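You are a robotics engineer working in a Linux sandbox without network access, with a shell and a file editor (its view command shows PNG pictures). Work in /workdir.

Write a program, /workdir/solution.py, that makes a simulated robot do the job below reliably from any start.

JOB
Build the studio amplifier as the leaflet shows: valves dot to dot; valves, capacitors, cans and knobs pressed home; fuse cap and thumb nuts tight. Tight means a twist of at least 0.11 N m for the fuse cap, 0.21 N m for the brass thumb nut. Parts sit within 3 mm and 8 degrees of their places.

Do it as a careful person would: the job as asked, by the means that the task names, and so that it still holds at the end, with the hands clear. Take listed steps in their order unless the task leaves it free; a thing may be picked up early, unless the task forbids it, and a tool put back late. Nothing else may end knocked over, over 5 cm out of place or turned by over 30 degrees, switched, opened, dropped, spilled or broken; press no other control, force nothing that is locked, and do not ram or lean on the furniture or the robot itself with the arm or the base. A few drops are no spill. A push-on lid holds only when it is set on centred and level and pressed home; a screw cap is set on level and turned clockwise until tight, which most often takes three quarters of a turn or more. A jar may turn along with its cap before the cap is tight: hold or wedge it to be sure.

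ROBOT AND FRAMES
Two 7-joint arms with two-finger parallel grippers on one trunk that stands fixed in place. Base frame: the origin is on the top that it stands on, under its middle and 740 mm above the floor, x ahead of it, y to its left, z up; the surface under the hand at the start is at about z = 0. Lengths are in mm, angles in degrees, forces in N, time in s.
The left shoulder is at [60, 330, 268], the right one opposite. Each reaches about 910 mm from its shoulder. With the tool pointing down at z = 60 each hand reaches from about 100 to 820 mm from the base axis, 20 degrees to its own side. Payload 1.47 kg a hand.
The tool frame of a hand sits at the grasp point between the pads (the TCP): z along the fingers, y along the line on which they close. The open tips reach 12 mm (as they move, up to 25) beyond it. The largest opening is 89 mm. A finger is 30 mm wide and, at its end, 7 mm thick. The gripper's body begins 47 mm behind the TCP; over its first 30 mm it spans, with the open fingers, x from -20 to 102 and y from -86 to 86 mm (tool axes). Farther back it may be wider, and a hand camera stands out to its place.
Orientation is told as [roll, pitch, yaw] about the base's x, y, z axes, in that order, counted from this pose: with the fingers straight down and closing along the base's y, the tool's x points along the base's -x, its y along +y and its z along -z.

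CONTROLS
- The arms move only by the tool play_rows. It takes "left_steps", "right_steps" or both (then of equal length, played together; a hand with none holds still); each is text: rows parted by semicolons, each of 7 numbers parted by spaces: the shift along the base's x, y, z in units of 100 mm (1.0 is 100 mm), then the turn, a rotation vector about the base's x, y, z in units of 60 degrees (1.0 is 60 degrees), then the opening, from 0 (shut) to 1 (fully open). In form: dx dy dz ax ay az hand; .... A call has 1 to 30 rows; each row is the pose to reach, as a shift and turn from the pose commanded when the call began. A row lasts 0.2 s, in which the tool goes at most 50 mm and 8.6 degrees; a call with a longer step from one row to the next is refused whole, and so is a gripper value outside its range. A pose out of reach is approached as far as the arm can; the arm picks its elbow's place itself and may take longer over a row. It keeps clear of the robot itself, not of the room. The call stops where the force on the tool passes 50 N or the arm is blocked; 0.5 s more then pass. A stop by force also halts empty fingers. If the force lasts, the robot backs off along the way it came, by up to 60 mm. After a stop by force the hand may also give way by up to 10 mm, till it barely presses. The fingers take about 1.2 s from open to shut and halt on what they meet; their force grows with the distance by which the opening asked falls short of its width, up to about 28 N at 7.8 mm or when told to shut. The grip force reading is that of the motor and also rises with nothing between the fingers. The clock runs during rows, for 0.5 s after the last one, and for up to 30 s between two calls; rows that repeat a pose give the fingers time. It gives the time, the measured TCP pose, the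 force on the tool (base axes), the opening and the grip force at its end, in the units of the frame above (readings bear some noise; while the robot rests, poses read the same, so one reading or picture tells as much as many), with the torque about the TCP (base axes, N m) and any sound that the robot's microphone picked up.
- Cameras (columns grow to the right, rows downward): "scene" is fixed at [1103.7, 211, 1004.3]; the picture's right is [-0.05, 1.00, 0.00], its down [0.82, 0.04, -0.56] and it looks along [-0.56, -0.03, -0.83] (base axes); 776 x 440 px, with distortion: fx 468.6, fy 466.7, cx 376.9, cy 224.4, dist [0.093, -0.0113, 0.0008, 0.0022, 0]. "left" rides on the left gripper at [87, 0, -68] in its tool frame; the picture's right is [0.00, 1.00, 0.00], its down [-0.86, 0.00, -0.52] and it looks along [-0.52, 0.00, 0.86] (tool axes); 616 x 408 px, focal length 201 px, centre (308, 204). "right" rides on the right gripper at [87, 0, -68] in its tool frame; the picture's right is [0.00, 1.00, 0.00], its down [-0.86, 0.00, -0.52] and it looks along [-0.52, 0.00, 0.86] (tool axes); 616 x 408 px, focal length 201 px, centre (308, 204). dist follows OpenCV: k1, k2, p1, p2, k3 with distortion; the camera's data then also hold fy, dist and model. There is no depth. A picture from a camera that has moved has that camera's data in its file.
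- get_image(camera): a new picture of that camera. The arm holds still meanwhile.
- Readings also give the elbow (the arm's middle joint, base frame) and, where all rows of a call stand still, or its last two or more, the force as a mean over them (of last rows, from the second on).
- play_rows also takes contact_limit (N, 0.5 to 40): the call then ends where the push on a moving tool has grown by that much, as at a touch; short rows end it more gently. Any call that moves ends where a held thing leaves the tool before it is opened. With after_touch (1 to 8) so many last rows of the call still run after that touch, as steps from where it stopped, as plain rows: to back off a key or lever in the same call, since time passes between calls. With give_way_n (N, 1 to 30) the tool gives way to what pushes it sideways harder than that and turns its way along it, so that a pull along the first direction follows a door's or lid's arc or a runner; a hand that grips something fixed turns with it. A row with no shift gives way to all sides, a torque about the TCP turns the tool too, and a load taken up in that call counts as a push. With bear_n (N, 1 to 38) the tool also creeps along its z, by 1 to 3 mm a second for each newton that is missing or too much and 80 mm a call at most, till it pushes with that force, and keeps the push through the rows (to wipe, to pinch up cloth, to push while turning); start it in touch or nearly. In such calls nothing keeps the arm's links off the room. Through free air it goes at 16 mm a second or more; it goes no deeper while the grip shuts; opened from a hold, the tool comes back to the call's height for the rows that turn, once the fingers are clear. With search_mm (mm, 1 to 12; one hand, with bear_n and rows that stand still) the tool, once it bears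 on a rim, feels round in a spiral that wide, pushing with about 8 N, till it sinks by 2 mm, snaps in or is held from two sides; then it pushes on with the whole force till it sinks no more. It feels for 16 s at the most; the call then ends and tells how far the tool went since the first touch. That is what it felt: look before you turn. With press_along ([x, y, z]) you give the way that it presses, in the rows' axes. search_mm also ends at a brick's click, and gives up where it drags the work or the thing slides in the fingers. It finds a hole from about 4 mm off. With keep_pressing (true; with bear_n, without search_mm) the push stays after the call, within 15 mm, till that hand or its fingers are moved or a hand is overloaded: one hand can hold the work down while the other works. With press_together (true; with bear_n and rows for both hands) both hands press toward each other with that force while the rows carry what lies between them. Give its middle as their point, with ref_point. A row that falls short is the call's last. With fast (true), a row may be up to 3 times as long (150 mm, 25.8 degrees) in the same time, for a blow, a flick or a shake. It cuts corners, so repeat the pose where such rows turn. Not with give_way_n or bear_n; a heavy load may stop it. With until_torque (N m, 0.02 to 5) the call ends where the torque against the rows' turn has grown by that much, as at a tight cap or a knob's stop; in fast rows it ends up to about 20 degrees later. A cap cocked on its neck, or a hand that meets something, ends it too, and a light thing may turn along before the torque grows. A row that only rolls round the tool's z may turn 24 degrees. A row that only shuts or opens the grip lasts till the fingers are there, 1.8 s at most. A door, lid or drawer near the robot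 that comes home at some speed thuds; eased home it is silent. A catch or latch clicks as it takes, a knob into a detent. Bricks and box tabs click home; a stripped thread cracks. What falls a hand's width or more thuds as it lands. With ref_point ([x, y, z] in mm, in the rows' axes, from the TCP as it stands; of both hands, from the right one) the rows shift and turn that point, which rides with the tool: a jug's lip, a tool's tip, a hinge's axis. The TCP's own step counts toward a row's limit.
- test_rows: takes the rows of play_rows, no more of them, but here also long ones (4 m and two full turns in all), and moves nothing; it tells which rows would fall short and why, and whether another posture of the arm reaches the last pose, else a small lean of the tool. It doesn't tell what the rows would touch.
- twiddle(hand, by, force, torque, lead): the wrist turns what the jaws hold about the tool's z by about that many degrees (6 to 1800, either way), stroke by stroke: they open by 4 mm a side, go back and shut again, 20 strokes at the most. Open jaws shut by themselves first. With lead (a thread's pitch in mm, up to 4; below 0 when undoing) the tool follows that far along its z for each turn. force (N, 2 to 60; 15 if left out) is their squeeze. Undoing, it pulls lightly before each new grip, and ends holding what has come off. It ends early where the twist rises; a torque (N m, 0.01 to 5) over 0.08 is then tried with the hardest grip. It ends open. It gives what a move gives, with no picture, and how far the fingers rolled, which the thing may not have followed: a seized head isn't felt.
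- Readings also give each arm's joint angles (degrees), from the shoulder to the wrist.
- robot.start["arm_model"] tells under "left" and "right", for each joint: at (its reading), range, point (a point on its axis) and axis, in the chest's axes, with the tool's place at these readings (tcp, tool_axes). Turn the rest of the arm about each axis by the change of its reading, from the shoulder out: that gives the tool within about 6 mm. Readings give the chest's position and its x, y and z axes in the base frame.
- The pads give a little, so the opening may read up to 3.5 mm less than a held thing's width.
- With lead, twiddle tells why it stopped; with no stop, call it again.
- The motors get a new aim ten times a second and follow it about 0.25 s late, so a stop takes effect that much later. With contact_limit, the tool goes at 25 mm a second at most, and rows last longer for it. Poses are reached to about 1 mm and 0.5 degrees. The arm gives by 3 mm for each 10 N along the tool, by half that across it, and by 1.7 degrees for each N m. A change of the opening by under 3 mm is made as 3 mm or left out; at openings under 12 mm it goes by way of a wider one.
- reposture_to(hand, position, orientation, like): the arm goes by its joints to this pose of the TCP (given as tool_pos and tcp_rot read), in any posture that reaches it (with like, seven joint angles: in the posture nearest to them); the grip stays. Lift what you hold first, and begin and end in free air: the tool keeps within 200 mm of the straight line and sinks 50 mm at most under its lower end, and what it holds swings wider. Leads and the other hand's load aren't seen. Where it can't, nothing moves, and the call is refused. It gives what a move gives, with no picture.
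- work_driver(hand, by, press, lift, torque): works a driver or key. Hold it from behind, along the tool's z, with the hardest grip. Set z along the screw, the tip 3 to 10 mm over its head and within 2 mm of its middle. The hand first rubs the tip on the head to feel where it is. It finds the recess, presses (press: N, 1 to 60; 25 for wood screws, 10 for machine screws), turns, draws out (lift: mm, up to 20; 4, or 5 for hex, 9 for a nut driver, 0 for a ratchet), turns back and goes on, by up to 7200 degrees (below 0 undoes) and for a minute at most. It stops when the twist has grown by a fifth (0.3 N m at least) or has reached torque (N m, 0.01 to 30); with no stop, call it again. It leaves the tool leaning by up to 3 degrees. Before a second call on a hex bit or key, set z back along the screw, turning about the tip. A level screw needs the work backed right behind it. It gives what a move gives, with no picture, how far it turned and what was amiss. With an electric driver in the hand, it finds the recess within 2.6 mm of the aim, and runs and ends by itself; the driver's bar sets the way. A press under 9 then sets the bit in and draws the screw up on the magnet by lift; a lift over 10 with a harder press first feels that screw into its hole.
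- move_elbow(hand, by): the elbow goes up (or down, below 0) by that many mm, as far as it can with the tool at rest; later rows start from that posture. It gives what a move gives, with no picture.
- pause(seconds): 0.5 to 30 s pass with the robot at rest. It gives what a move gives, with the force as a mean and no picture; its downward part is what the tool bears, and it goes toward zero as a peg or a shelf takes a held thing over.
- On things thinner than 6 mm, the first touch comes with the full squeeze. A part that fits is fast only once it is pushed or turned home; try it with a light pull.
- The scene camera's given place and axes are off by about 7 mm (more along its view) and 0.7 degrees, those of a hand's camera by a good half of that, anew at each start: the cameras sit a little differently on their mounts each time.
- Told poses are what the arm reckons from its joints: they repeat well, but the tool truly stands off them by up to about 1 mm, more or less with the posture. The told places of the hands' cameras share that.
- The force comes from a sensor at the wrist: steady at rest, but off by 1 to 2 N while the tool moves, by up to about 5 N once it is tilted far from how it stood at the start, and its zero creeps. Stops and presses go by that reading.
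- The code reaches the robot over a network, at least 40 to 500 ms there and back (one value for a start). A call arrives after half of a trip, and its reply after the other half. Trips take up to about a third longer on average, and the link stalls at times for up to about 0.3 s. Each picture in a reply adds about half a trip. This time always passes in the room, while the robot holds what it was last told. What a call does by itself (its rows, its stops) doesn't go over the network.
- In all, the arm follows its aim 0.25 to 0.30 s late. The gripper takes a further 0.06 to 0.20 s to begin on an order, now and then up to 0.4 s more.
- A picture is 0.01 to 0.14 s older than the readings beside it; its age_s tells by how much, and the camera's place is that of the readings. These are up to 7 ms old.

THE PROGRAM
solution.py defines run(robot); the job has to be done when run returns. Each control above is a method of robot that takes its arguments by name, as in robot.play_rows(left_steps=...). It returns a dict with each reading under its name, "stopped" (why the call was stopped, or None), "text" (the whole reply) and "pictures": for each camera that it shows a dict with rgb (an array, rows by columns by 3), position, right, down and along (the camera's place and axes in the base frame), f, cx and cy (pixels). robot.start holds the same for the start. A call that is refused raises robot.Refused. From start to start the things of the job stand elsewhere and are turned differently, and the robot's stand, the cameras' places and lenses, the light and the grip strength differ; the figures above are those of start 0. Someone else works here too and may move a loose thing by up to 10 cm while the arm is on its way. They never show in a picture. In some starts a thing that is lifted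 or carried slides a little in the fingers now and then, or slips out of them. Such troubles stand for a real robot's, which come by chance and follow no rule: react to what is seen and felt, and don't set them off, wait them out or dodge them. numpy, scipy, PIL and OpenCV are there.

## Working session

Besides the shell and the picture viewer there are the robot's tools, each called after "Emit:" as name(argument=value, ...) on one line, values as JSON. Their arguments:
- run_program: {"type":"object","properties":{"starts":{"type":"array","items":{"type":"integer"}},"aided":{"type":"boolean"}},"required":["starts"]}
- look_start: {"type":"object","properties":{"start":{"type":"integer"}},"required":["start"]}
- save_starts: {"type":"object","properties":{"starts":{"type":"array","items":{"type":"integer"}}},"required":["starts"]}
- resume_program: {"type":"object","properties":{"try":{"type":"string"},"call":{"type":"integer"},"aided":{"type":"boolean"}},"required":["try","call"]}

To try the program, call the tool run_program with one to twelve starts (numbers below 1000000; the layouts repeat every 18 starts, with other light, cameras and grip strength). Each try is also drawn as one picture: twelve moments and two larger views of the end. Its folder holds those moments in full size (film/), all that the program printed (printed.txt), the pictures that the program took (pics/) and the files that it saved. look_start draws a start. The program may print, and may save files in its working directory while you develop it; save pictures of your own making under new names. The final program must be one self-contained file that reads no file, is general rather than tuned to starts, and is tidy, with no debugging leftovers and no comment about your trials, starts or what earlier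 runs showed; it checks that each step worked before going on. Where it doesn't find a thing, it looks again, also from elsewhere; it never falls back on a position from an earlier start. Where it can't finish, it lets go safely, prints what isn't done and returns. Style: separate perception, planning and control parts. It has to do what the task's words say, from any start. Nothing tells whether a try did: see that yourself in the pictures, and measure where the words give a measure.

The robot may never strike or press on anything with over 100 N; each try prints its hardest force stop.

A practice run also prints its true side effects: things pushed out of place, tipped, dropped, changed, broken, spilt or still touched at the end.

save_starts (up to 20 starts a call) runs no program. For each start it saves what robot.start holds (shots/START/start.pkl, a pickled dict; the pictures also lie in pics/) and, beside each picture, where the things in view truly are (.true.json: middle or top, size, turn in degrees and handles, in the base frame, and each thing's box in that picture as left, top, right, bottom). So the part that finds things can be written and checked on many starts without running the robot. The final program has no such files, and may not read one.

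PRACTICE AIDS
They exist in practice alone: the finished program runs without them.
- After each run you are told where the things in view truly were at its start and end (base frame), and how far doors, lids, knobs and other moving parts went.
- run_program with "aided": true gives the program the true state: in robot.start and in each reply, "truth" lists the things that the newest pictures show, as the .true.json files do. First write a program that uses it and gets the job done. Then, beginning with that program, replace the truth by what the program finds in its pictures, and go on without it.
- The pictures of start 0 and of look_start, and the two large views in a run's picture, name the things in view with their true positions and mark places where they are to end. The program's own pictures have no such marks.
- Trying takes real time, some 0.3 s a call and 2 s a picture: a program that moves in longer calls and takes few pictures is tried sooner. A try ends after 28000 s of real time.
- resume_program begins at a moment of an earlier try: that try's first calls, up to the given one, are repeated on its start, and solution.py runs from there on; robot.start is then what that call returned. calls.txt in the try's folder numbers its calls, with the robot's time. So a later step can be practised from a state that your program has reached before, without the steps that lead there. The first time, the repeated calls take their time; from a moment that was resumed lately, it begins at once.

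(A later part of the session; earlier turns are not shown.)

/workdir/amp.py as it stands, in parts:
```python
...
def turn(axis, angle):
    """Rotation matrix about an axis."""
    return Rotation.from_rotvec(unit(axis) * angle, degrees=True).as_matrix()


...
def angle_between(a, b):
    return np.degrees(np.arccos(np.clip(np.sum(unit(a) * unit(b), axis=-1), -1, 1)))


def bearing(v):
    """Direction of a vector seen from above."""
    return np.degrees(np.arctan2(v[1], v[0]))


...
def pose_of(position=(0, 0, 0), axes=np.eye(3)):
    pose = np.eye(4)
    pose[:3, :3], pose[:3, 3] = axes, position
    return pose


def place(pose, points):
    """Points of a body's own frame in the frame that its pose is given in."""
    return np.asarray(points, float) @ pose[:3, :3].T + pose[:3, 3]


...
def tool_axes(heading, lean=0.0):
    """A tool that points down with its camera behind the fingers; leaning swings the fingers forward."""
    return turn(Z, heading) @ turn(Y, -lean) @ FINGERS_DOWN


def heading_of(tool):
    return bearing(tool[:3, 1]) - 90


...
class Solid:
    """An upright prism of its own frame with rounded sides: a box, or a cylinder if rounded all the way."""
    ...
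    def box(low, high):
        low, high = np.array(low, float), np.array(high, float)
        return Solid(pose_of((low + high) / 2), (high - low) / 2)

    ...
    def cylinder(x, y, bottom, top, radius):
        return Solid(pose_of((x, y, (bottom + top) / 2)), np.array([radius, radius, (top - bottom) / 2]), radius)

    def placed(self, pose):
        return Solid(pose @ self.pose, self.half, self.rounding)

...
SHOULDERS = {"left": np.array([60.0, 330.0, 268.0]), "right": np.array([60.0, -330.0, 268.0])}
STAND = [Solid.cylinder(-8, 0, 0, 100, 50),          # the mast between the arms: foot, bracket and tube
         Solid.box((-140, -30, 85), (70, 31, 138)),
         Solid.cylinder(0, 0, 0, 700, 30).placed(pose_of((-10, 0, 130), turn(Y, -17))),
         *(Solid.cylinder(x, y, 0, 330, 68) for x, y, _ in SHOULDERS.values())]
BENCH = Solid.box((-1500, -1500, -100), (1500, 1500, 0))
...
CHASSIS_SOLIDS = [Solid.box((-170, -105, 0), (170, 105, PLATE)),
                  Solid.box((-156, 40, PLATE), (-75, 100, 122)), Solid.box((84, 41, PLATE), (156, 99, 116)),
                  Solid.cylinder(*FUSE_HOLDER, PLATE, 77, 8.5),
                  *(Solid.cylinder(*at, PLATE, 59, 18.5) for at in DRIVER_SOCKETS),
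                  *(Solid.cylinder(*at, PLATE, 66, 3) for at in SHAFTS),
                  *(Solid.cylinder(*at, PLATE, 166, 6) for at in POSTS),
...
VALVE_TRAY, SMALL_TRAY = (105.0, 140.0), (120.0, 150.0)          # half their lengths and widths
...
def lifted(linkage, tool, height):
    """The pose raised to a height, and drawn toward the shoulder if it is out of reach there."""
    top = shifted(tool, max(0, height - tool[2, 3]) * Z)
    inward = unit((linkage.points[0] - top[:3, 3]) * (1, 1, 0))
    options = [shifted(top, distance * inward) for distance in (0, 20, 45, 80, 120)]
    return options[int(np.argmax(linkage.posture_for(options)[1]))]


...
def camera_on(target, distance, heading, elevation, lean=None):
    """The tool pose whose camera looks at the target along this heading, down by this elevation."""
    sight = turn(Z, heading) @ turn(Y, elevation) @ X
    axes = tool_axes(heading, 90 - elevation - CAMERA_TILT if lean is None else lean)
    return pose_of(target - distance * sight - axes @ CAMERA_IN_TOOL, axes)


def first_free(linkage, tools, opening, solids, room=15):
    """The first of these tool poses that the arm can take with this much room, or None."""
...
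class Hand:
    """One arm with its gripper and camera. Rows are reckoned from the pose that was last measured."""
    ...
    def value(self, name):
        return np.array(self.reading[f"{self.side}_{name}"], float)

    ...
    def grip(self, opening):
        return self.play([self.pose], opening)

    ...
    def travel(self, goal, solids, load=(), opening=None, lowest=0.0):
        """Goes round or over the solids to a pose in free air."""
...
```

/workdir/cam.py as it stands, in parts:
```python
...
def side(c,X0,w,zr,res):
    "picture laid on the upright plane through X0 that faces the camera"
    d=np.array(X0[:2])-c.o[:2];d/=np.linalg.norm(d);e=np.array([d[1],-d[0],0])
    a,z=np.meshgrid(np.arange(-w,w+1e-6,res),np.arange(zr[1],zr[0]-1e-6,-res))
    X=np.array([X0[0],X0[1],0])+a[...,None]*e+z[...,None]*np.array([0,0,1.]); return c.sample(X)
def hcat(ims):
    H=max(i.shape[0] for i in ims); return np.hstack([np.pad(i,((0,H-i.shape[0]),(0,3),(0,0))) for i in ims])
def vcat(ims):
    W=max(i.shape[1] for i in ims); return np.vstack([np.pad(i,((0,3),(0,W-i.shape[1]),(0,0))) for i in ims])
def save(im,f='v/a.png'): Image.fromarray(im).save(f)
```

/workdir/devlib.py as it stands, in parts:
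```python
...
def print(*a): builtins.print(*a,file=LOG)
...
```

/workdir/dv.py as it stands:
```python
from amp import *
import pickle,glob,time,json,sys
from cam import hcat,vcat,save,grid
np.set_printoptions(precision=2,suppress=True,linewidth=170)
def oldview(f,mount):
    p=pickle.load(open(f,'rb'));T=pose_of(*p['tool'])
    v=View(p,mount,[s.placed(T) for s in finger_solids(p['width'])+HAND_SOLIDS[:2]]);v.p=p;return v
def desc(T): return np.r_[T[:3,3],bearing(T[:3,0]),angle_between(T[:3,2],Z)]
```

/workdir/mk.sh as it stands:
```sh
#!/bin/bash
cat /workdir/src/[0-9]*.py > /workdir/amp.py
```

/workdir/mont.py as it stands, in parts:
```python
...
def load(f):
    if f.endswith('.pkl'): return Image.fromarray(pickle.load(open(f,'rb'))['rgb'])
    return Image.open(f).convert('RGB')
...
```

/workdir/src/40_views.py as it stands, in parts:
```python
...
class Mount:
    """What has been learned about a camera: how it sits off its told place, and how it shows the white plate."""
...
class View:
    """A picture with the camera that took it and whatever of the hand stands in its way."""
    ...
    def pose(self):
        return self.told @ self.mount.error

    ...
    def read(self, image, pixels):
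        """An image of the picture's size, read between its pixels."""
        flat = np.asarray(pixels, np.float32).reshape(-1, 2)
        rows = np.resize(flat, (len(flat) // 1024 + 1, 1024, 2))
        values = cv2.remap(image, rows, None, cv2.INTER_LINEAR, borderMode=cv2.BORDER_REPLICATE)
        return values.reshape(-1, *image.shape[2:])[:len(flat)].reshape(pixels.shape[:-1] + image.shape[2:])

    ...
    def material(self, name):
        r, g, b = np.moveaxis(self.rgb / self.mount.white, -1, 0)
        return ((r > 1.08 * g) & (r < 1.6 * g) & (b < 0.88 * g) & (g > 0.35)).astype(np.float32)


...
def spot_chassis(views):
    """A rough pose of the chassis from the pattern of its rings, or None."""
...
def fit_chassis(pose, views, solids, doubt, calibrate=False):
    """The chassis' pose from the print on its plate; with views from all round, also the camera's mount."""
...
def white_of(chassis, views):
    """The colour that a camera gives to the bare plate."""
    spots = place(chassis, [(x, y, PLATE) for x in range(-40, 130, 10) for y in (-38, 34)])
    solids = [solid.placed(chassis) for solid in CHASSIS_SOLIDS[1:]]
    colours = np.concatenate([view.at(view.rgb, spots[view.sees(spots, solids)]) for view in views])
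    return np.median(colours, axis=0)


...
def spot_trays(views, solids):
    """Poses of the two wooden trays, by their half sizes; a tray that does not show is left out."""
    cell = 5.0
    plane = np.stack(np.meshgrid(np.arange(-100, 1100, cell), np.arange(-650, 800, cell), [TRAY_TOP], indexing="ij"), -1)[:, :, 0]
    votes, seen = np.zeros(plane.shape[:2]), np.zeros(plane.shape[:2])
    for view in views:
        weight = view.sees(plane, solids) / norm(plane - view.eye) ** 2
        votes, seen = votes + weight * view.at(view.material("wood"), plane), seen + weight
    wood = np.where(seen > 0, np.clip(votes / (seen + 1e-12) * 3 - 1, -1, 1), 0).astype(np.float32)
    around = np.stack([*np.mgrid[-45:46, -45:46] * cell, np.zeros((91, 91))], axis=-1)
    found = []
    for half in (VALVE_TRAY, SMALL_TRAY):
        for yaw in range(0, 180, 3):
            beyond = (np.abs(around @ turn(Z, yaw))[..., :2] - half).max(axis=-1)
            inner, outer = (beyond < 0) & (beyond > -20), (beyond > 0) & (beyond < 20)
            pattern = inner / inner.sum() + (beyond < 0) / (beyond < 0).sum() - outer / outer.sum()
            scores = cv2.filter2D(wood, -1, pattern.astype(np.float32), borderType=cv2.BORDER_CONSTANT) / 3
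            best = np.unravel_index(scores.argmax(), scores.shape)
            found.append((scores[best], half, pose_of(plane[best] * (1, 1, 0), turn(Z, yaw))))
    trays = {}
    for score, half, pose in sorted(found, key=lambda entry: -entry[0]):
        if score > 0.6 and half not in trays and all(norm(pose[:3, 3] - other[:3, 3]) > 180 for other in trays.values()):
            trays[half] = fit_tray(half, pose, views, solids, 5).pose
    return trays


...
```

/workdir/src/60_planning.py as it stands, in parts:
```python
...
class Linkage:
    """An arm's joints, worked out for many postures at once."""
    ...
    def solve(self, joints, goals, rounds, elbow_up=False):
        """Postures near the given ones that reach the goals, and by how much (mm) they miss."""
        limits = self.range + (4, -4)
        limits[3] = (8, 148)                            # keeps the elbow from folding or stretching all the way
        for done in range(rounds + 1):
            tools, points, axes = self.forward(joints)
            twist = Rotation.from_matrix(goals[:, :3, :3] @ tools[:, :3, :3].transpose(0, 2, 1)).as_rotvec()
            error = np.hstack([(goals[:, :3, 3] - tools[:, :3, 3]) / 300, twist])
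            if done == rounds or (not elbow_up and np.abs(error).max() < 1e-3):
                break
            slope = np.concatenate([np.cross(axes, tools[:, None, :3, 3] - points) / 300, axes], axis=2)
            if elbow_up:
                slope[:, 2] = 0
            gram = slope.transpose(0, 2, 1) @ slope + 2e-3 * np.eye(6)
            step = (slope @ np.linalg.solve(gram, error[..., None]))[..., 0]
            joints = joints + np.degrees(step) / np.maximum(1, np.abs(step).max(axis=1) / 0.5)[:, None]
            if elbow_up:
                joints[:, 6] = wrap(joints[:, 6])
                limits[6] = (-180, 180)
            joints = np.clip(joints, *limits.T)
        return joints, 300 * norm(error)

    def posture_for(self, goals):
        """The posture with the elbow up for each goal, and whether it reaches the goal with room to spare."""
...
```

```bash
cd /workdir && sed -i 's/limits\[3\] = (8, 148)  /limits[3] = (36, 177) /' src/60_planning.py && ./mk.sh && python - <<'E'
from dv import *
st=pickle.load(open('shots/0/start.pkl','rb'))
L=Linkage(st['arm_model']['right'],np.array(st['chest position']))
for z in (45,110,250,370):
    G=[pose_of((60+r,-330,z),tool_axes(90)) for r in range(100,900,5)]
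    j,ok=L.posture_for(G);r=np.arange(100,900,5)[ok];print(z,r.min(),r.max(),len(r)*5)
ims=[]
for s in (0,7,10,15):
    st=pickle.load(open(f'shots/{s}/start.pkl','rb'))
    V=[View(st['pictures'][k],Mount()) for k in ('scene','left','right')]
    T=spot_chassis(V)
    for v in V: v.mount.white=white_of(T,[v])
    print(s,[v.mount.white for v in V],{k:desc(v) for k,v in spot_trays(V,[q.placed(T) for q in CHASSIS_SOLIDS]+STAND).items()})
    row=[]
    for v in V:
        im=v.rgb.copy();m=v.material('wood')>0;im[m]=im[m]*0.5+(0,120,0);row.append(cv2.resize(im,None,fx=.7,fy=.7))
    ims.append(hcat(row))
save(vcat(ims))
E
```

```text
45 230 720 495
110 205 710 510
250 100 675 580
370 100 615 520
0 [array([241.5, 214. , 190.5]), array([188.5, 169. , 151.5]), array([236., 224., 206.])] {(105.0, 140.0): array([ 177.8 , -110.03,    0.  ,   41.86,    0.  ])}
7 [array([255., 246., 217.]), array([247., 223., 192.]), array([243., 220., 186.])] {}
10 [array([255. , 254.5, 242. ]), array([254.5, 254.5, 253. ]), array([255. , 254. , 231.5])] {}
15 [array([203. , 217.5, 201. ]), array([240. , 220.5, 187. ]), array([237. , 211.5, 177. ])] {}
```

View /workdir/v/a.png

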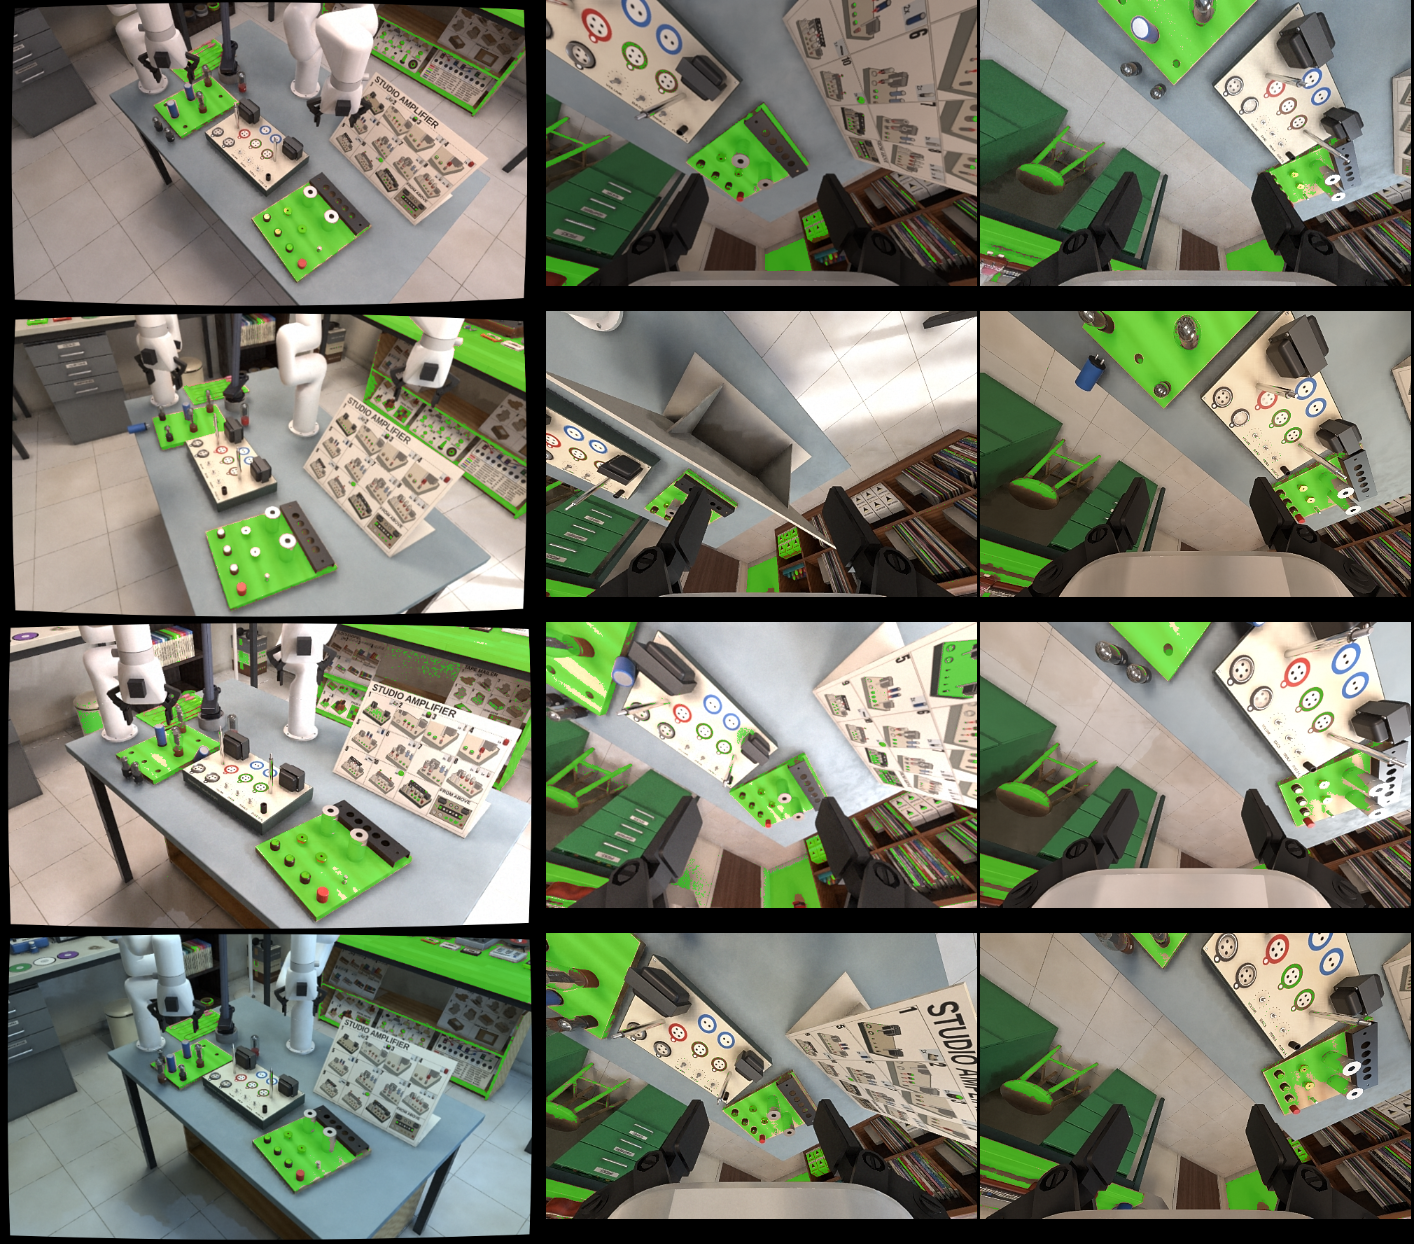

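```bash
cd /workdir && sed -i 's/if score > 0.6 and/if score > 0.4 and/' src/40_views.py && ./mk.sh && cat > devhook.py <<'E'


# ---- development only
import pickle, time, builtins, traceback, os
np.set_printoptions(precision=1, suppress=True, linewidth=200)
LOG = open("log.txt", "w", buffering=1)
T0 = time.process_time()
def log(*a): builtins.print(*a, file=LOG)
def desc(T): return np.r_[T[:3, 3], bearing(T[:3, 0]), angle_between(T[:3, 2], Z)]
TAG = ["start"]; COUNT = [0]; TRUTH = [None]; CALLS = [0]
_call, _view = Hand.call, Hand.view
def call(self, control, **kw):
    rep = _call(self, control, **kw); CALLS[0] += 1
    if control == "get_image":
        TRUTH[0] = rep.get("truth"); return rep
    s = self.side; opts = {k: v for k, v in kw.items() if not k.endswith("_steps") and k not in ("hand", "position", "orientation", "like")}
    n = kw.get(s + "_steps", "").count(";") + 1
    P = self.pose
    extra = [x for x in rep["text"].split("\n") if not x.startswith(("left_", "right_", "time_s", "chest")) and "joints allow" not in x and "stops so far" not in x]
    log(f"  #{CALLS[0]} t{rep['time_s']:.0f} c{time.process_time()-T0:.0f} {s[0]} {control[:4]}{n} {opts or ''} p{P[:3,3]} h{heading_of(P):.1f} l{angle_between(P[:3,2],-Z):.1f} F{self.value('contact_force')} T{np.round(self.value('wrist_torque'),2).tolist()} w{self.opening:.1f}" + (f" q{self.value('joint angles').round().astype(int)}" if kw.get('fast') or control[:4]=='repo' else '') + (f" {extra}" if extra else ""))
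    return rep
def view(self, picture=None):
    picture = picture or self.call("get_image", camera=self.side)["pictures"][self.side]
    v = _view(self, picture); COUNT[0] += 1
    p = dict(picture); p.update(tool=(self.pose[:3, 3], self.pose[:3, :3]), width=self.opening, truth=TRUTH[0], side=self.side, error=self.mount.error.copy(), white=self.mount.white.copy())
    name = f"p{COUNT[0]:03d}_{self.side[0]}_{TAG[0]}.pkl"; pickle.dump(p, open(name, "wb")); v.name = name; log("  pic", name)
    return v
Hand.call, Hand.view = call, view
E
cat > exp.py <<'E'

PARK={'left':pose_of((300,620,400),tool_axes(-40)),'right':pose_of((330,-480,380),tool_axes(60))}
def look(h,target,dist,headings,elevs,solids,lean=None,lowest=0):
    c=[camera_on(np.array(target,float),dist,a,e,None if lean is None else lean) for e in elevs for a in headings]
    T=first_free(h.linkage,c,88.8,solids)
    if T is None: log('no view',target);return None
    try: h.travel(T,solids,lowest=lowest)
    except Setback as e: log('SETBACK',e);return None
    return h.view()
def run(robot):
    H={s:Hand(robot,s) for s in('left','right')}
    pickle.dump(robot.start,open('start.pkl','wb'))
    V=[h.view(robot.start['pictures'][s]) for s,h in H.items()]
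    sc=View(robot.start['pictures']['scene'],Mount())
    C=spot_chassis(V+[sc]);log('chassis',desc(C))
    high=[BENCH,*STAND,Solid.box((-200,-900,0),(1200,900,195))]
    H['left'].travel(PARK['left'],high,lowest=400)
    rng=np.random.default_rng(int(abs(robot.start['left_tool_pos'][0])*10+robot.start['pictures']['scene']['position'][0]))
    truth=robot.start['truth']
    for s in('right','left'):
        h=H[s];az=bearing(C[:3,3]-SHOULDERS[s]);cal=[];TAG[0]='cal'
        for k,(a,u) in enumerate(zip((40,110,180,250,320),(0,50,0,-50,0))):
            v=look(h,place(C,(u,0,50)),(300,340,280,340,300)[k],[az+a+d for d in(0,15,-15,30,-30)],[66,74],high,lean=0)
            if v:cal.append(v)
        F=fit_chassis(C,cal,[],10,True);C=F.pose;h.mount.white=white_of(C,cal)
        log('cal',s,desc(C),F.support,F.count,h.mount.error[:3,3],h.mount.white)
        sc.mount.white=white_of(C,[sc])
        fixed=[BENCH,*STAND,*(q.placed(C) for q in CHASSIS_SOLIDS)]
        trays=spot_trays(cal+[sc],fixed[1:]);log('trays',{k:desc(v) for k,v in trays.items()})
        half=VALVE_TRAY if s=='right' else SMALL_TRAY
        T=trays.get(half,pose_of((210,-117,0) if s=='right' else (680,330,0),turn(Z,45)))
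        TAG[0]='survey'
        for a,b in((1,1),(1,-1),(-1,-1),(-1,1),(0,0)):
            t=place(T,(a*110,b*140,20));hd=bearing(T[:3,3]-t) if a else bearing(t-SHOULDERS[s])+90
            look(h,t,310,[hd+d for d in(0,30,-30,60,-60,90,-90,120,-120,150,-150,180)],[78,68,58,48],high)
        things=[t for t in truth if 'chassis' not in t['name']]
        sol=fixed+[Solid.box((-half[0],-half[1],0),(*half,20)).placed(T)]+[Solid.cylinder(*t['centre'][:2],0,t['foot_top_z'][1],max(t['size'][:2])/2 if t['tilt']<5 and 'guard' not in t['name'] else 50) for t in things]
        seen=set()
        for t in things:
            if (t['centre'][0]<520)!=(s=='right'):continue
            if s=='left' and t['name'] in seen and rng.random()<0.7: continue
            seen.add(t['name']);TAG[0]=t['name'].replace(' ','')
            hd=t['yaw']+90+rng.uniform(-40,40)
            c=np.array(t['centre'],float)
            look(h,c,rng.uniform(150,190),[hd+d for d in(0,30,-30,60,-60,90,-90,120,-120,150,-150,180)],[rng.uniform(35,60),55,65,75],sol,lowest=170)
            hd=heading_of(h.pose)+90*rng.choice([-1,1])
            top=t['foot_top_z'][1]
            c=[pose_of((*(c[:2]+rng.normal(0,1.5,2)),top+45),tool_axes(hd+d,l)) for l in (0,-15,15,-25) for d in(0,30,-30,60,-60,90,-90,120,-120,150,-150,180)]
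            G=first_free(h.linkage,c,60,sol,10)
            if G is not None:
                try: h.travel(G,sol,opening=60,lowest=150);h.view();h.grip(88.8)
                except Setback as e: log('SETBACK',e)
        try: h.travel(lifted(h.linkage,h.pose,300),sol);h.travel(PARK[s],high,lowest=400)
        except Setback as e: log('SETBACK',e)
E
cat amp.py devhook.py exp.py > solution.py; python -c "import ast;ast.parse(open('solution.py').read())"
```

```text
(no output)
```

Emit:
run_program(starts=[19,21,22,23,25,28,29,30,31,33,34,35], aided=true)

```text
start 19: the program ran to its end; ended at 234 s after 130 calls; force stops 0; side effects: none; picture: runs/008_start19/film.png
truly, at the start (base frame, mm): amplifier chassis middle [414.0, 121.0, 92.0], turned 51.0 degrees; cartridge fuse middle [784.0, 372.0, 24.0], turned 37.0 degrees; valve guard middle [624.0, 442.0, 31.0], turned 37.0 degrees; can capacitor middle [409.0, -207.0, 16.0], turned -133.0 degrees; can capacitor middle [175.0, -146.0, 50.0], turned 44.0 degrees; driver valve middle [327.0, -232.0, 40.0], turned 72.0 degrees; driver valve middle [279.0, -269.0, 40.0], turned 30.0 degrees; rectifier valve middle [156.0, 132.0, 54.0], turned -87.0 degrees; output valve middle [239.0, -83.0, 65.0], turned 44.0 degrees; output valve middle [90.0, -89.0, 65.0], turned 44.0 degrees; fluted knob middle [686.0, 211.0, 29.0], turned 37.0 degrees; fluted knob middle [734.0, 247.0, 29.0], turned 37.0 degrees; fluted knob middle [782.0, 283.0, 29.0], turned 37.0 degrees; shield can middle [623.0, 345.0, 57.0], turned 37.0 degrees; shield can middle [703.0, 405.0, 57.0], turned 37.0 degrees; fuse cap middle [830.0, 319.0, 33.0], turned 37.0 degrees
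truly, at the end (base frame, mm): amplifier chassis middle [414.0, 121.0, 92.0], turned 51.0 degrees; cartridge fuse middle [784.0, 372.0, 24.0], turned 37.0 degrees; valve guard middle [624.0, 442.0, 31.0], turned 37.0 degrees; can capacitor middle [409.0, -207.0, 16.0], turned -133.0 degrees; can capacitor middle [175.0, -146.0, 50.0], turned 44.0 degrees; driver valve middle [327.0, -232.0, 40.0], turned 72.0 degrees; driver valve middle [279.0, -269.0, 40.0], turned 30.0 degrees; rectifier valve middle [156.0, 132.0, 54.0], turned -87.0 degrees; output valve middle [239.0, -83.0, 65.0], turned 44.0 degrees; output valve middle [90.0, -89.0, 65.0], turned 44.0 degrees; fluted knob middle [686.0, 211.0, 29.0], turned 37.0 degrees; fluted knob middle [734.0, 247.0, 29.0], turned 37.0 degrees; fluted knob middle [782.0, 283.0, 29.0], turned 37.0 degrees; shield can middle [623.0, 345.0, 57.0], turned 37.0 degrees; shield can middle [703.0, 405.0, 57.0], turned 37.0 degrees; fuse cap middle [830.0, 319.0, 33.0], turned 37.0 degrees

start 21: the program ran to its end; ended at 237 s after 128 calls; force stops 0; side effects: none; picture: runs/008_start21/film.png
truly, at the start (base frame, mm): amplifier chassis middle [400.0, 138.0, 92.0], turned 45.0 degrees; cartridge fuse middle [730.0, 402.0, 24.0], turned 54.0 degrees; valve guard middle [557.0, 423.0, 31.0], turned 54.0 degrees; can capacitor middle [322.0, -278.0, 16.0], turned -134.0 degrees; can capacitor middle [177.0, -139.0, 50.0], turned 44.0 degrees; driver valve middle [398.0, -79.0, 14.0], turned -52.0 degrees; driver valve middle [349.0, -204.0, 40.0], turned 14.0 degrees; rectifier valve middle [114.0, 91.0, 54.0], turned 116.0 degrees; output valve middle [242.0, -76.0, 65.0], turned 44.0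 degrees; output valve middle [94.0, -80.0, 65.0], turned 44.0 degrees; fluted knob middle [683.0, 219.0, 29.0], turned 54.0 degrees; fluted knob middle [718.0, 268.0, 29.0], turned 54.0 degrees; fluted knob middle [754.0, 316.0, 29.0], turned 54.0 degrees; shield can middle [583.0, 329.0, 57.0], turned 54.0 degrees; shield can middle [642.0, 410.0, 57.0], turned 54.0 degrees; fuse cap middle [789.0, 365.0, 33.0], turned 54.0 degrees
truly, at the end (base frame, mm): amplifier chassis middle [400.0, 138.0, 92.0], turned 45.0 degrees; cartridge fuse middle [730.0, 402.0, 24.0], turned 54.0 degrees; valve guard middle [557.0, 423.0, 31.0], turned 54.0 degrees; can capacitor middle [322.0, -278.0, 16.0], turned -134.0 degrees; can capacitor middle [177.0, -139.0, 50.0], turned 44.0 degrees; driver valve middle [398.0, -79.0, 14.0], turned -52.0 degrees; driver valve middle [349.0, -204.0, 40.0], turned 14.0 degrees; rectifier valve middle [114.0, 91.0, 54.0], turned 116.0 degrees; output valve middle [242.0, -76.0, 65.0], turned 44.0 degrees; output valve middle [94.0, -80.0, 65.0], turned 44.0 degrees; fluted knob middle [683.0, 219.0, 29.0], turned 54.0 degrees; fluted knob middle [718.0, 268.0, 29.0], turned 54.0 degrees; fluted knob middle [754.0, 316.0, 29.0], turned 54.0 degrees; shield can middle [621.0, 336.0, 57.0], turned 54.0 degrees; shield can middle [642.0, 410.0, 57.0], turned 54.0 degrees; fuse cap middle [789.0, 365.0, 33.0], turned 54.0 degrees

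start 22: the program ran to its end; ended at 257 s after 130 calls; force stops 0; side effects: none; picture: runs/008_start22/film.png
truly, at the start (base frame, mm): amplifier chassis middle [400.0, 138.0, 92.0], turned 45.0 degrees; cartridge fuse middle [708.0, 161.0, 19.0], turned 56.0 degrees; valve guard middle [549.0, 424.0, 31.0], turned 47.0 degrees; can capacitor middle [370.0, -178.0, 16.0], turned 134.0 degrees; can capacitor middle [166.0, -159.0, 50.0], turned 45.0 degrees; driver valve middle [326.0, -76.0, 40.0], turned -146.0 degrees; driver valve middle [443.0, -92.0, 14.0], turned -33.0 degrees; rectifier valve middle [90.0, 69.0, 18.0], turned 47.0 degrees; output valve middle [230.0, -96.0, 65.0], turned 45.0 degrees; output valve middle [81.0, -103.0, 65.0], turned 45.0 degrees; fluted knob middle [650.0, 207.0, 29.0], turned 47.0 degrees; fluted knob middle [691.0, 251.0, 29.0], turned 47.0 degrees; fluted knob middle [732.0, 295.0, 29.0], turned 47.0 degrees; shield can middle [565.0, 327.0, 57.0], turned 47.0 degrees; shield can middle [633.0, 401.0, 57.0], turned 47.0 degrees; fuse cap middle [773.0, 339.0, 33.0], turned 47.0 degrees
truly, at the end (base frame, mm): amplifier chassis middle [400.0, 138.0, 92.0], turned 45.0 degrees; cartridge fuse middle [708.0, 161.0, 19.0], turned 56.0 degrees; valve guard middle [549.0, 424.0, 31.0], turned 47.0 degrees; can capacitor middle [370.0, -178.0, 16.0], turned 134.0 degrees; can capacitor middle [166.0, -159.0, 50.0], turned 45.0 degrees; driver valve middle [326.0, -76.0, 40.0], turned -146.0 degrees; driver valve middle [443.0, -92.0, 14.0], turned -33.0 degrees; rectifier valve middle [90.0, 69.0, 18.0], turned 47.0 degrees; output valve middle [230.0, -96.0, 65.0], turned 45.0 degrees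; output valve middle [81.0, -103.0, 65.0], turned 45.0 degrees; fluted knob middle [650.0, 207.0, 29.0], turned 47.0 degrees; fluted knob middle [691.0, 251.0, 29.0], turned 47.0 degrees; fluted knob middle [732.0, 295.0, 29.0], turned 47.0 degrees; shield can middle [565.0, 327.0, 57.0], turned 47.0 degrees; shield can middle [633.0, 401.0, 57.0], turned 47.0 degrees; fuse cap middle [773.0, 339.0, 33.0], turned 47.0 degrees

start 23: the program ran to its end; ended at 225 s after 132 calls; force stops 0; side effects: none; picture: runs/008_start23/film.png
truly, at the start (base frame, mm): amplifier chassis middle [400.0, 138.0, 92.0], turned 45.0 degrees; cartridge fuse middle [735.0, 396.0, 24.0], turned 43.0 degrees; valve guard middle [569.0, 449.0, 31.0], turned 43.0 degrees; can capacitor middle [310.0, -249.0, 16.0], turned -49.0 degrees; can capacitor middle [164.0, -132.0, 50.0], turned 41.0 degrees; driver valve middle [372.0, -182.0, 40.0], turned 51.0 degrees; driver valve middle [316.0, -133.0, 46.0], turned 41.0 degrees; rectifier valve middle [100.0, 80.0, 54.0], turned 77.0 degrees; output valve middle [232.0, -73.0, 65.0], turned 41.0 degrees; output valve middle [84.0, -70.0, 65.0], turned 41.0 degrees; fluted knob middle [655.0, 225.0, 29.0], turned 43.0 degrees; fluted knob middle [699.0, 266.0, 29.0], turned 43.0 degrees; fluted knob middle [743.0, 307.0, 29.0], turned 43.0 degrees; shield can middle [578.0, 352.0, 57.0], turned 43.0 degrees; shield can middle [651.0, 420.0, 57.0], turned 43.0 degrees; fuse cap middle [787.0, 348.0, 33.0], turned 43.0 degrees
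truly, at the end (base frame, mm): amplifier chassis middle [400.0, 138.0, 92.0], turned 45.0 degrees; cartridge fuse middle [735.0, 396.0, 24.0], turned 43.0 degrees; valve guard middle [569.0, 449.0, 31.0], turned 43.0 degrees; can capacitor middle [310.0, -249.0, 16.0], turned -49.0 degrees; can capacitor middle [164.0, -132.0, 50.0], turned 41.0 degrees; driver valve middle [372.0, -182.0, 40.0], turned 51.0 degrees; driver valve middle [316.0, -133.0, 46.0], turned 41.0 degrees; rectifier valve middle [100.0, 80.0, 54.0], turned 77.0 degrees; output valve middle [232.0, -73.0, 65.0], turned 41.0 degrees; output valve middle [84.0, -70.0, 65.0], turned 41.0 degrees; fluted knob middle [655.0, 225.0, 29.0], turned 43.0 degrees; fluted knob middle [699.0, 266.0, 29.0], turned 43.0 degrees; fluted knob middle [743.0, 307.0, 29.0], turned 43.0 degrees; shield can middle [578.0, 352.0, 57.0], turned 43.0 degrees; shield can middle [651.0, 420.0, 57.0], turned 43.0 degrees; fuse cap middle [787.0, 348.0, 33.0], turned 43.0 degrees

start 25: the program ran to its end; ended at 230 s after 127 calls; force stops 0; side effects: none; picture: runs/008_start25/film.png
truly, at the start (base frame, mm): amplifier chassis middle [400.0, 138.0, 92.0], turned 45.0 degrees; cartridge fuse middle [763.0, 399.0, 24.0], turned 40.0 degrees; valve guard middle [600.0, 460.0, 31.0], turned 40.0 degrees; can capacitor middle [303.0, -299.0, 16.0], turned -138.0 degrees; can capacitor middle [182.0, -139.0, 50.0], turned 42.0 degrees; driver valve middle [223.0, -237.0, 46.0], turned 42.0 degrees; driver valve middle [334.0, -136.0, 46.0], turned 42.0 degrees; rectifier valve middle [126.0, 94.0, 54.0], turned -35.0 degrees; output valve middle [249.0, -79.0, 65.0], turned 42.0 degrees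; output valve middle [100.0, -78.0, 65.0], turned 42.0 degrees; fluted knob middle [675.0, 233.0, 29.0], turned 40.0 degrees; fluted knob middle [721.0, 271.0, 29.0], turned 40.0 degrees; fluted knob middle [766.0, 310.0, 29.0], turned 40.0 degrees; shield can middle [604.0, 362.0, 57.0], turned 40.0 degrees; shield can middle [680.0, 427.0, 57.0], turned 40.0 degrees; fuse cap middle [812.0, 349.0, 33.0], turned 40.0 degrees
truly, at the end (base frame, mm): amplifier chassis middle [400.0, 138.0, 92.0], turned 45.0 degrees; cartridge fuse middle [763.0, 399.0, 24.0], turned 40.0 degrees; valve guard middle [600.0, 460.0, 31.0], turned 40.0 degrees; can capacitor middle [303.0, -299.0, 16.0], turned -138.0 degrees; can capacitor middle [182.0, -139.0, 50.0], turned 42.0 degrees; driver valve middle [223.0, -237.0, 46.0], turned 42.0 degrees; driver valve middle [334.0, -136.0, 46.0], turned 42.0 degrees; rectifier valve middle [126.0, 94.0, 54.0], turned -35.0 degrees; output valve middle [249.0, -79.0, 65.0], turned 42.0 degrees; output valve middle [100.0, -78.0, 65.0], turned 42.0 degrees; fluted knob middle [675.0, 233.0, 29.0], turned 40.0 degrees; fluted knob middle [721.0, 271.0, 29.0], turned 40.0 degrees; fluted knob middle [766.0, 310.0, 29.0], turned 40.0 degrees; shield can middle [604.0, 362.0, 57.0], turned 40.0 degrees; shield can middle [680.0, 427.0, 57.0], turned 40.0 degrees; fuse cap middle [812.0, 349.0, 33.0], turned 40.0 degrees

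start 28: the program ran to its end; ended at 210 s after 129 calls; force stops 0; side effects: none; picture: runs/008_start28/film.png
truly, at the start (base frame, mm): amplifier chassis middle [400.0, 138.0, 92.0], turned 45.0 degrees; cartridge fuse middle [755.0, 369.0, 24.0], turned 33.0 degrees; valve guard middle [602.0, 451.0, 31.0], turned 33.0 degrees; can capacitor middle [268.0, -11.0, 37.0], turned -68.0 degrees; can capacitor middle [168.0, -153.0, 50.0], turned 47.0 degrees; driver valve middle [330.0, -231.0, 40.0], turned 142.0 degrees; driver valve middle [358.0, -190.0, 40.0], turned 49.0 degrees; rectifier valve middle [121.0, 87.0, 54.0], turned -113.0 degrees; output valve middle [230.0, -88.0, 65.0], turned 47.0 degrees; output valve middle [81.0, -99.0, 65.0], turned 47.0 degrees; fluted knob middle [645.0, 216.0, 29.0], turned 33.0 degrees; fluted knob middle [696.0, 248.0, 29.0], turned 33.0 degrees; fluted knob middle [747.0, 280.0, 29.0], turned 33.0 degrees; shield can middle [593.0, 354.0, 57.0], turned 33.0 degrees; shield can middle [677.0, 408.0, 57.0], turned 33.0 degrees; fuse cap middle [797.0, 313.0, 33.0], turned 33.0 degrees
truly, at the end (base frame, mm): amplifier chassis middle [400.0, 138.0, 92.0], turned 45.0 degrees; cartridge fuse middle [755.0, 369.0, 24.0], turned 33.0 degrees; valve guard middle [602.0, 451.0, 31.0], turned 33.0 degrees; can capacitor middle [268.0, -11.0, 37.0], turned -68.0 degrees; can capacitor middle [168.0, -153.0, 50.0], turned 47.0 degrees; driver valve middle [330.0, -231.0, 40.0], turned 142.0 degrees; driver valve middle [358.0, -190.0, 40.0], turned 49.0 degrees; rectifier valve middle [121.0, 87.0, 54.0], turned -113.0 degrees; output valve middle [230.0, -88.0, 65.0], turned 47.0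 degrees; output valve middle [81.0, -99.0, 65.0], turned 47.0 degrees; fluted knob middle [645.0, 216.0, 29.0], turned 33.0 degrees; fluted knob middle [696.0, 248.0, 29.0], turned 33.0 degrees; fluted knob middle [747.0, 280.0, 29.0], turned 33.0 degrees; shield can middle [593.0, 354.0, 57.0], turned 33.0 degrees; shield can middle [677.0, 408.0, 57.0], turned 33.0 degrees; fuse cap middle [797.0, 313.0, 33.0], turned 33.0 degrees

start 29: the program ran to its end; ended at 253 s after 138 calls; force stops 0; side effects: none; picture: runs/008_start29/film.png
truly, at the start (base frame, mm): amplifier chassis middle [400.0, 138.0, 92.0], turned 45.0 degrees; cartridge fuse middle [746.0, 358.0, 24.0], turned 41.0 degrees; valve guard middle [582.0, 417.0, 31.0], turned 41.0 degrees; can capacitor middle [279.0, -187.0, 50.0], turned 45.0 degrees; can capacitor middle [180.0, -145.0, 50.0], turned 45.0 degrees; driver valve middle [226.0, -240.0, 46.0], turned 45.0 degrees; driver valve middle [332.0, -134.0, 46.0], turned 45.0 degrees; rectifier valve middle [123.0, 81.0, 54.0], turned -143.0 degrees; output valve middle [244.0, -81.0, 65.0], turned 45.0 degrees; output valve middle [358.0, -202.0, 59.0], turned -146.0 degrees; fluted knob middle [659.0, 190.0, 29.0], turned 41.0 degrees; fluted knob middle [705.0, 230.0, 29.0], turned 41.0 degrees; fluted knob middle [750.0, 269.0, 29.0], turned 41.0 degrees; shield can middle [587.0, 320.0, 57.0], turned 41.0 degrees; shield can middle [663.0, 385.0, 57.0], turned 41.0 degrees; fuse cap middle [795.0, 308.0, 33.0], turned 41.0 degrees
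truly, at the end (base frame, mm): amplifier chassis middle [400.0, 138.0, 92.0], turned 45.0 degrees; cartridge fuse middle [746.0, 358.0, 24.0], turned 41.0 degrees; valve guard middle [582.0, 417.0, 31.0], turned 41.0 degrees; can capacitor middle [279.0, -187.0, 50.0], turned 45.0 degrees; can capacitor middle [180.0, -145.0, 50.0], turned 45.0 degrees; driver valve middle [226.0, -240.0, 46.0], turned 45.0 degrees; driver valve middle [332.0, -134.0, 46.0], turned 45.0 degrees; rectifier valve middle [123.0, 81.0, 54.0], turned -143.0 degrees; output valve middle [244.0, -81.0, 65.0], turned 45.0 degrees; output valve middle [358.0, -202.0, 59.0], turned -146.0 degrees; fluted knob middle [659.0, 190.0, 29.0], turned 41.0 degrees; fluted knob middle [705.0, 230.0, 29.0], turned 41.0 degrees; fluted knob middle [750.0, 269.0, 29.0], turned 41.0 degrees; shield can middle [587.0, 320.0, 57.0], turned 41.0 degrees; shield can middle [663.0, 385.0, 57.0], turned 41.0 degrees; fuse cap middle [795.0, 308.0, 33.0], turned 41.0 degrees

start 30: the program ran to its end; ended at 257 s after 134 calls; force stops 0; side effects: none; picture: runs/008_start30/film.png
truly, at the start (base frame, mm): amplifier chassis middle [400.0, 138.0, 92.0], turned 45.0 degrees; cartridge fuse middle [792.0, 366.0, 24.0], turned 44.0 degrees; valve guard middle [625.0, 415.0, 31.0], turned 44.0 degrees; can capacitor middle [276.0, -189.0, 50.0], turned 43.0 degrees; can capacitor middle [179.0, -142.0, 50.0], turned 43.0 degrees; driver valve middle [221.0, -240.0, 46.0], turned 43.0 degrees; driver valve middle [372.0, -236.0, 14.0], turned -132.0 degrees; rectifier valve middle [82.0, 66.0, 18.0], turned 45.0 degrees; output valve middle [245.0, -81.0, 65.0], turned 43.0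 degrees; output valve middle [96.0, -83.0, 65.0], turned 43.0 degrees; fluted knob middle [715.0, 194.0, 29.0], turned 44.0 degrees; fluted knob middle [758.0, 236.0, 29.0], turned 44.0 degrees; fluted knob middle [801.0, 278.0, 29.0], turned 44.0 degrees; shield can middle [636.0, 318.0, 57.0], turned 44.0 degrees; shield can middle [707.0, 388.0, 57.0], turned 44.0 degrees; fuse cap middle [844.0, 320.0, 33.0], turned 44.0 degrees
truly, at the end (base frame, mm): amplifier chassis middle [400.0, 138.0, 92.0], turned 45.0 degrees; cartridge fuse middle [792.0, 366.0, 24.0], turned 44.0 degrees; valve guard middle [625.0, 415.0, 31.0], turned 44.0 degrees; can capacitor middle [276.0, -189.0, 50.0], turned 43.0 degrees; can capacitor middle [179.0, -142.0, 50.0], turned 43.0 degrees; driver valve middle [221.0, -240.0, 46.0], turned 43.0 degrees; driver valve middle [372.0, -236.0, 14.0], turned -132.0 degrees; rectifier valve middle [82.0, 66.0, 18.0], turned 45.0 degrees; output valve middle [245.0, -81.0, 65.0], turned 43.0 degrees; output valve middle [96.0, -83.0, 65.0], turned 43.0 degrees; fluted knob middle [715.0, 194.0, 29.0], turned 44.0 degrees; fluted knob middle [758.0, 236.0, 29.0], turned 44.0 degrees; fluted knob middle [801.0, 278.0, 29.0], turned 44.0 degrees; shield can middle [636.0, 318.0, 57.0], turned 44.0 degrees; shield can middle [707.0, 388.0, 57.0], turned 44.0 degrees; fuse cap middle [776.0, 342.0, 33.0], turned 51.0 degrees

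start 31: the program ran to its end; ended at 215 s after 119 calls; force stops 0; side effects: none; picture: runs/008_start31/film.png
truly, at the start (base frame, mm): amplifier chassis middle [400.0, 138.0, 92.0], turned 45.0 degrees; cartridge fuse middle [751.0, 195.0, 19.0], turned -171.0 degrees; valve guard middle [570.0, 467.0, 31.0], turned 47.0 degrees; can capacitor middle [374.0, -183.0, 16.0], turned -53.0 degrees; can capacitor middle [173.0, -147.0, 50.0], turned 47.0 degrees; driver valve middle [222.0, -241.0, 46.0], turned 47.0 degrees; driver valve middle [267.0, -282.0, 40.0], turned 171.0 degrees; rectifier valve middle [216.0, 54.0, 51.0], turned 137.0 degrees; output valve middle [234.0, -81.0, 65.0], turned 47.0 degrees; output valve middle [86.0, -94.0, 65.0], turned 47.0 degrees; fluted knob middle [671.0, 250.0, 29.0], turned 47.0 degrees; fluted knob middle [712.0, 294.0, 29.0], turned 47.0 degrees; fluted knob middle [753.0, 338.0, 29.0], turned 47.0 degrees; shield can middle [585.0, 371.0, 57.0], turned 47.0 degrees; shield can middle [654.0, 444.0, 57.0], turned 47.0 degrees; fuse cap middle [794.0, 382.0, 33.0], turned 47.0 degrees
truly, at the end (base frame, mm): amplifier chassis middle [400.0, 138.0, 92.0], turned 45.0 degrees; cartridge fuse middle [751.0, 195.0, 19.0], turned -171.0 degrees; valve guard middle [570.0, 467.0, 31.0], turned 47.0 degrees; can capacitor middle [374.0, -183.0, 16.0], turned -53.0 degrees; can capacitor middle [173.0, -147.0, 50.0], turned 47.0 degrees; driver valve middle [222.0, -241.0, 46.0], turned 47.0 degrees; driver valve middle [267.0, -282.0, 40.0], turned 171.0 degrees; rectifier valve middle [216.0, 54.0, 51.0], turned 137.0 degrees; output valve middle [234.0, -81.0, 65.0], turned 47.0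 degrees; output valve middle [86.0, -94.0, 65.0], turned 47.0 degrees; fluted knob middle [671.0, 250.0, 29.0], turned 47.0 degrees; fluted knob middle [712.0, 294.0, 29.0], turned 47.0 degrees; fluted knob middle [753.0, 338.0, 29.0], turned 47.0 degrees; shield can middle [585.0, 371.0, 57.0], turned 47.0 degrees; shield can middle [654.0, 444.0, 57.0], turned 47.0 degrees; fuse cap middle [794.0, 382.0, 33.0], turned 47.0 degrees

start 33: the program ran to its end; ended at 199 s after 128 calls; force stops 0; side effects: none; picture: runs/008_start33/film.png
truly, at the start (base frame, mm): amplifier chassis middle [400.0, 138.0, 92.0], turned 45.0 degrees; cartridge fuse middle [761.0, 356.0, 24.0], turned 34.0 degrees; valve guard middle [605.0, 434.0, 31.0], turned 34.0 degrees; can capacitor middle [279.0, -187.0, 50.0], turned 45.0 degrees; can capacitor middle [180.0, -145.0, 50.0], turned 45.0 degrees; driver valve middle [226.0, -240.0, 46.0], turned 45.0 degrees; driver valve middle [332.0, -134.0, 46.0], turned 45.0 degrees; rectifier valve middle [147.0, 136.0, 54.0], turned 163.0 degrees; output valve middle [244.0, -81.0, 65.0], turned 45.0 degrees; output valve middle [339.0, -215.0, 59.0], turned 152.0 degrees; fluted knob middle [655.0, 200.0, 29.0], turned 34.0 degrees; fluted knob middle [704.0, 234.0, 29.0], turned 34.0 degrees; fluted knob middle [754.0, 267.0, 29.0], turned 34.0 degrees; shield can middle [598.0, 337.0, 57.0], turned 34.0 degrees; shield can middle [681.0, 393.0, 57.0], turned 34.0 degrees; fuse cap middle [804.0, 301.0, 33.0], turned 34.0 degrees
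truly, at the end (base frame, mm): amplifier chassis middle [400.0, 138.0, 92.0], turned 45.0 degrees; cartridge fuse middle [761.0, 356.0, 24.0], turned 34.0 degrees; valve guard middle [605.0, 434.0, 31.0], turned 34.0 degrees; can capacitor middle [279.0, -187.0, 50.0], turned 45.0 degrees; can capacitor middle [180.0, -145.0, 50.0], turned 45.0 degrees; driver valve middle [226.0, -240.0, 46.0], turned 45.0 degrees; driver valve middle [332.0, -134.0, 46.0], turned 45.0 degrees; rectifier valve middle [147.0, 136.0, 54.0], turned 163.0 degrees; output valve middle [244.0, -81.0, 65.0], turned 45.0 degrees; output valve middle [339.0, -215.0, 59.0], turned 152.0 degrees; fluted knob middle [655.0, 200.0, 29.0], turned 34.0 degrees; fluted knob middle [704.0, 234.0, 29.0], turned 34.0 degrees; fluted knob middle [754.0, 267.0, 29.0], turned 34.0 degrees; shield can middle [598.0, 337.0, 57.0], turned 34.0 degrees; shield can middle [681.0, 393.0, 57.0], turned 34.0 degrees; fuse cap middle [804.0, 301.0, 33.0], turned 34.0 degrees

start 34: the program ran to its end; ended at 225 s after 139 calls; force stops 0; side effects: none; picture: runs/008_start34/film.png
truly, at the start (base frame, mm): amplifier chassis middle [433.0, 139.0, 92.0], turned -35.0 degrees; cartridge fuse middle [797.0, 365.0, 24.0], turned 32.0 degrees; valve guard middle [645.0, 449.0, 31.0], turned 32.0 degrees; can capacitor middle [279.0, -187.0, 50.0], turned 45.0 degrees; can capacitor middle [180.0, -145.0, 50.0], turned 45.0 degrees; driver valve middle [347.0, -213.0, 40.0], turned -61.0 degrees; driver valve middle [420.0, -80.0, 14.0], turned -52.0 degrees; rectifier valve middle [140.0, 91.0, 54.0], turned -40.0 degrees; output valve middle [244.0, -81.0, 65.0], turned 45.0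 degrees; output valve middle [95.0, -88.0, 65.0], turned 45.0 degrees; fluted knob middle [686.0, 213.0, 29.0], turned 32.0 degrees; fluted knob middle [737.0, 245.0, 29.0], turned 32.0 degrees; fluted knob middle [788.0, 277.0, 29.0], turned 32.0 degrees; shield can middle [635.0, 352.0, 57.0], turned 32.0 degrees; shield can middle [719.0, 405.0, 57.0], turned 32.0 degrees; fuse cap middle [839.0, 309.0, 33.0], turned 32.0 degrees
truly, at the end (base frame, mm): amplifier chassis middle [433.0, 139.0, 92.0], turned -35.0 degrees; cartridge fuse middle [797.0, 365.0, 24.0], turned 32.0 degrees; valve guard middle [645.0, 449.0, 31.0], turned 32.0 degrees; can capacitor middle [279.0, -187.0, 50.0], turned 45.0 degrees; can capacitor middle [180.0, -145.0, 50.0], turned 45.0 degrees; driver valve middle [347.0, -213.0, 40.0], turned -61.0 degrees; driver valve middle [420.0, -80.0, 14.0], turned -52.0 degrees; rectifier valve middle [140.0, 91.0, 54.0], turned -40.0 degrees; output valve middle [244.0, -81.0, 65.0], turned 45.0 degrees; output valve middle [95.0, -88.0, 65.0], turned 45.0 degrees; fluted knob middle [686.0, 213.0, 29.0], turned 32.0 degrees; fluted knob middle [737.0, 245.0, 29.0], turned 32.0 degrees; fluted knob middle [788.0, 277.0, 29.0], turned 32.0 degrees; shield can middle [635.0, 352.0, 57.0], turned 32.0 degrees; shield can middle [719.0, 405.0, 57.0], turned 32.0 degrees; fuse cap middle [839.0, 309.0, 33.0], turned 32.0 degrees

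start 35: the program ran to its end; ended at 208 s after 128 calls; force stops 0; side effects: none; picture: runs/008_start35/film.png
truly, at the start (base frame, mm): amplifier chassis middle [400.0, 138.0, 92.0], turned 45.0 degrees; cartridge fuse middle [780.0, 380.0, 24.0], turned 34.0 degrees; valve guard middle [624.0, 458.0, 31.0], turned 34.0 degrees; can capacitor middle [314.0, -274.0, 16.0], turned 46.0 degrees; can capacitor middle [182.0, -125.0, 50.0], turned 42.0 degrees; driver valve middle [223.0, -222.0, 46.0], turned 42.0 degrees; driver valve middle [387.0, -161.0, 40.0], turned 171.0 degrees; rectifier valve middle [167.0, -3.0, 60.0], turned 42.0 degrees; output valve middle [249.0, -64.0, 65.0], turned 42.0 degrees; output valve middle [100.0, -64.0, 65.0], turned 42.0 degrees; fluted knob middle [674.0, 224.0, 29.0], turned 34.0 degrees; fluted knob middle [724.0, 258.0, 29.0], turned 34.0 degrees; fluted knob middle [773.0, 291.0, 29.0], turned 34.0 degrees; shield can middle [618.0, 361.0, 57.0], turned 34.0 degrees; shield can middle [700.0, 417.0, 57.0], turned 34.0 degrees; fuse cap middle [823.0, 325.0, 33.0], turned 34.0 degrees
truly, at the end (base frame, mm): amplifier chassis middle [400.0, 138.0, 92.0], turned 45.0 degrees; cartridge fuse middle [780.0, 380.0, 24.0], turned 34.0 degrees; valve guard middle [624.0, 458.0, 31.0], turned 34.0 degrees; can capacitor middle [314.0, -274.0, 16.0], turned 46.0 degrees; can capacitor middle [182.0, -125.0, 50.0], turned 42.0 degrees; driver valve middle [223.0, -222.0, 46.0], turned 42.0 degrees; driver valve middle [387.0, -161.0, 40.0], turned 171.0 degrees; rectifier valve middle [167.0, -3.0, 60.0], turned 42.0 degrees; output valve middle [249.0, -64.0, 65.0], turned 42.0 degrees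; output valve middle [100.0, -64.0, 65.0], turned 42.0 degrees; fluted knob middle [674.0, 224.0, 29.0], turned 34.0 degrees; fluted knob middle [724.0, 258.0, 29.0], turned 34.0 degrees; fluted knob middle [773.0, 291.0, 29.0], turned 34.0 degrees; shield can middle [618.0, 361.0, 57.0], turned 34.0 degrees; shield can middle [700.0, 417.0, 57.0], turned 34.0 degrees; fuse cap middle [823.0, 325.0, 33.0], turned 34.0 degrees
```

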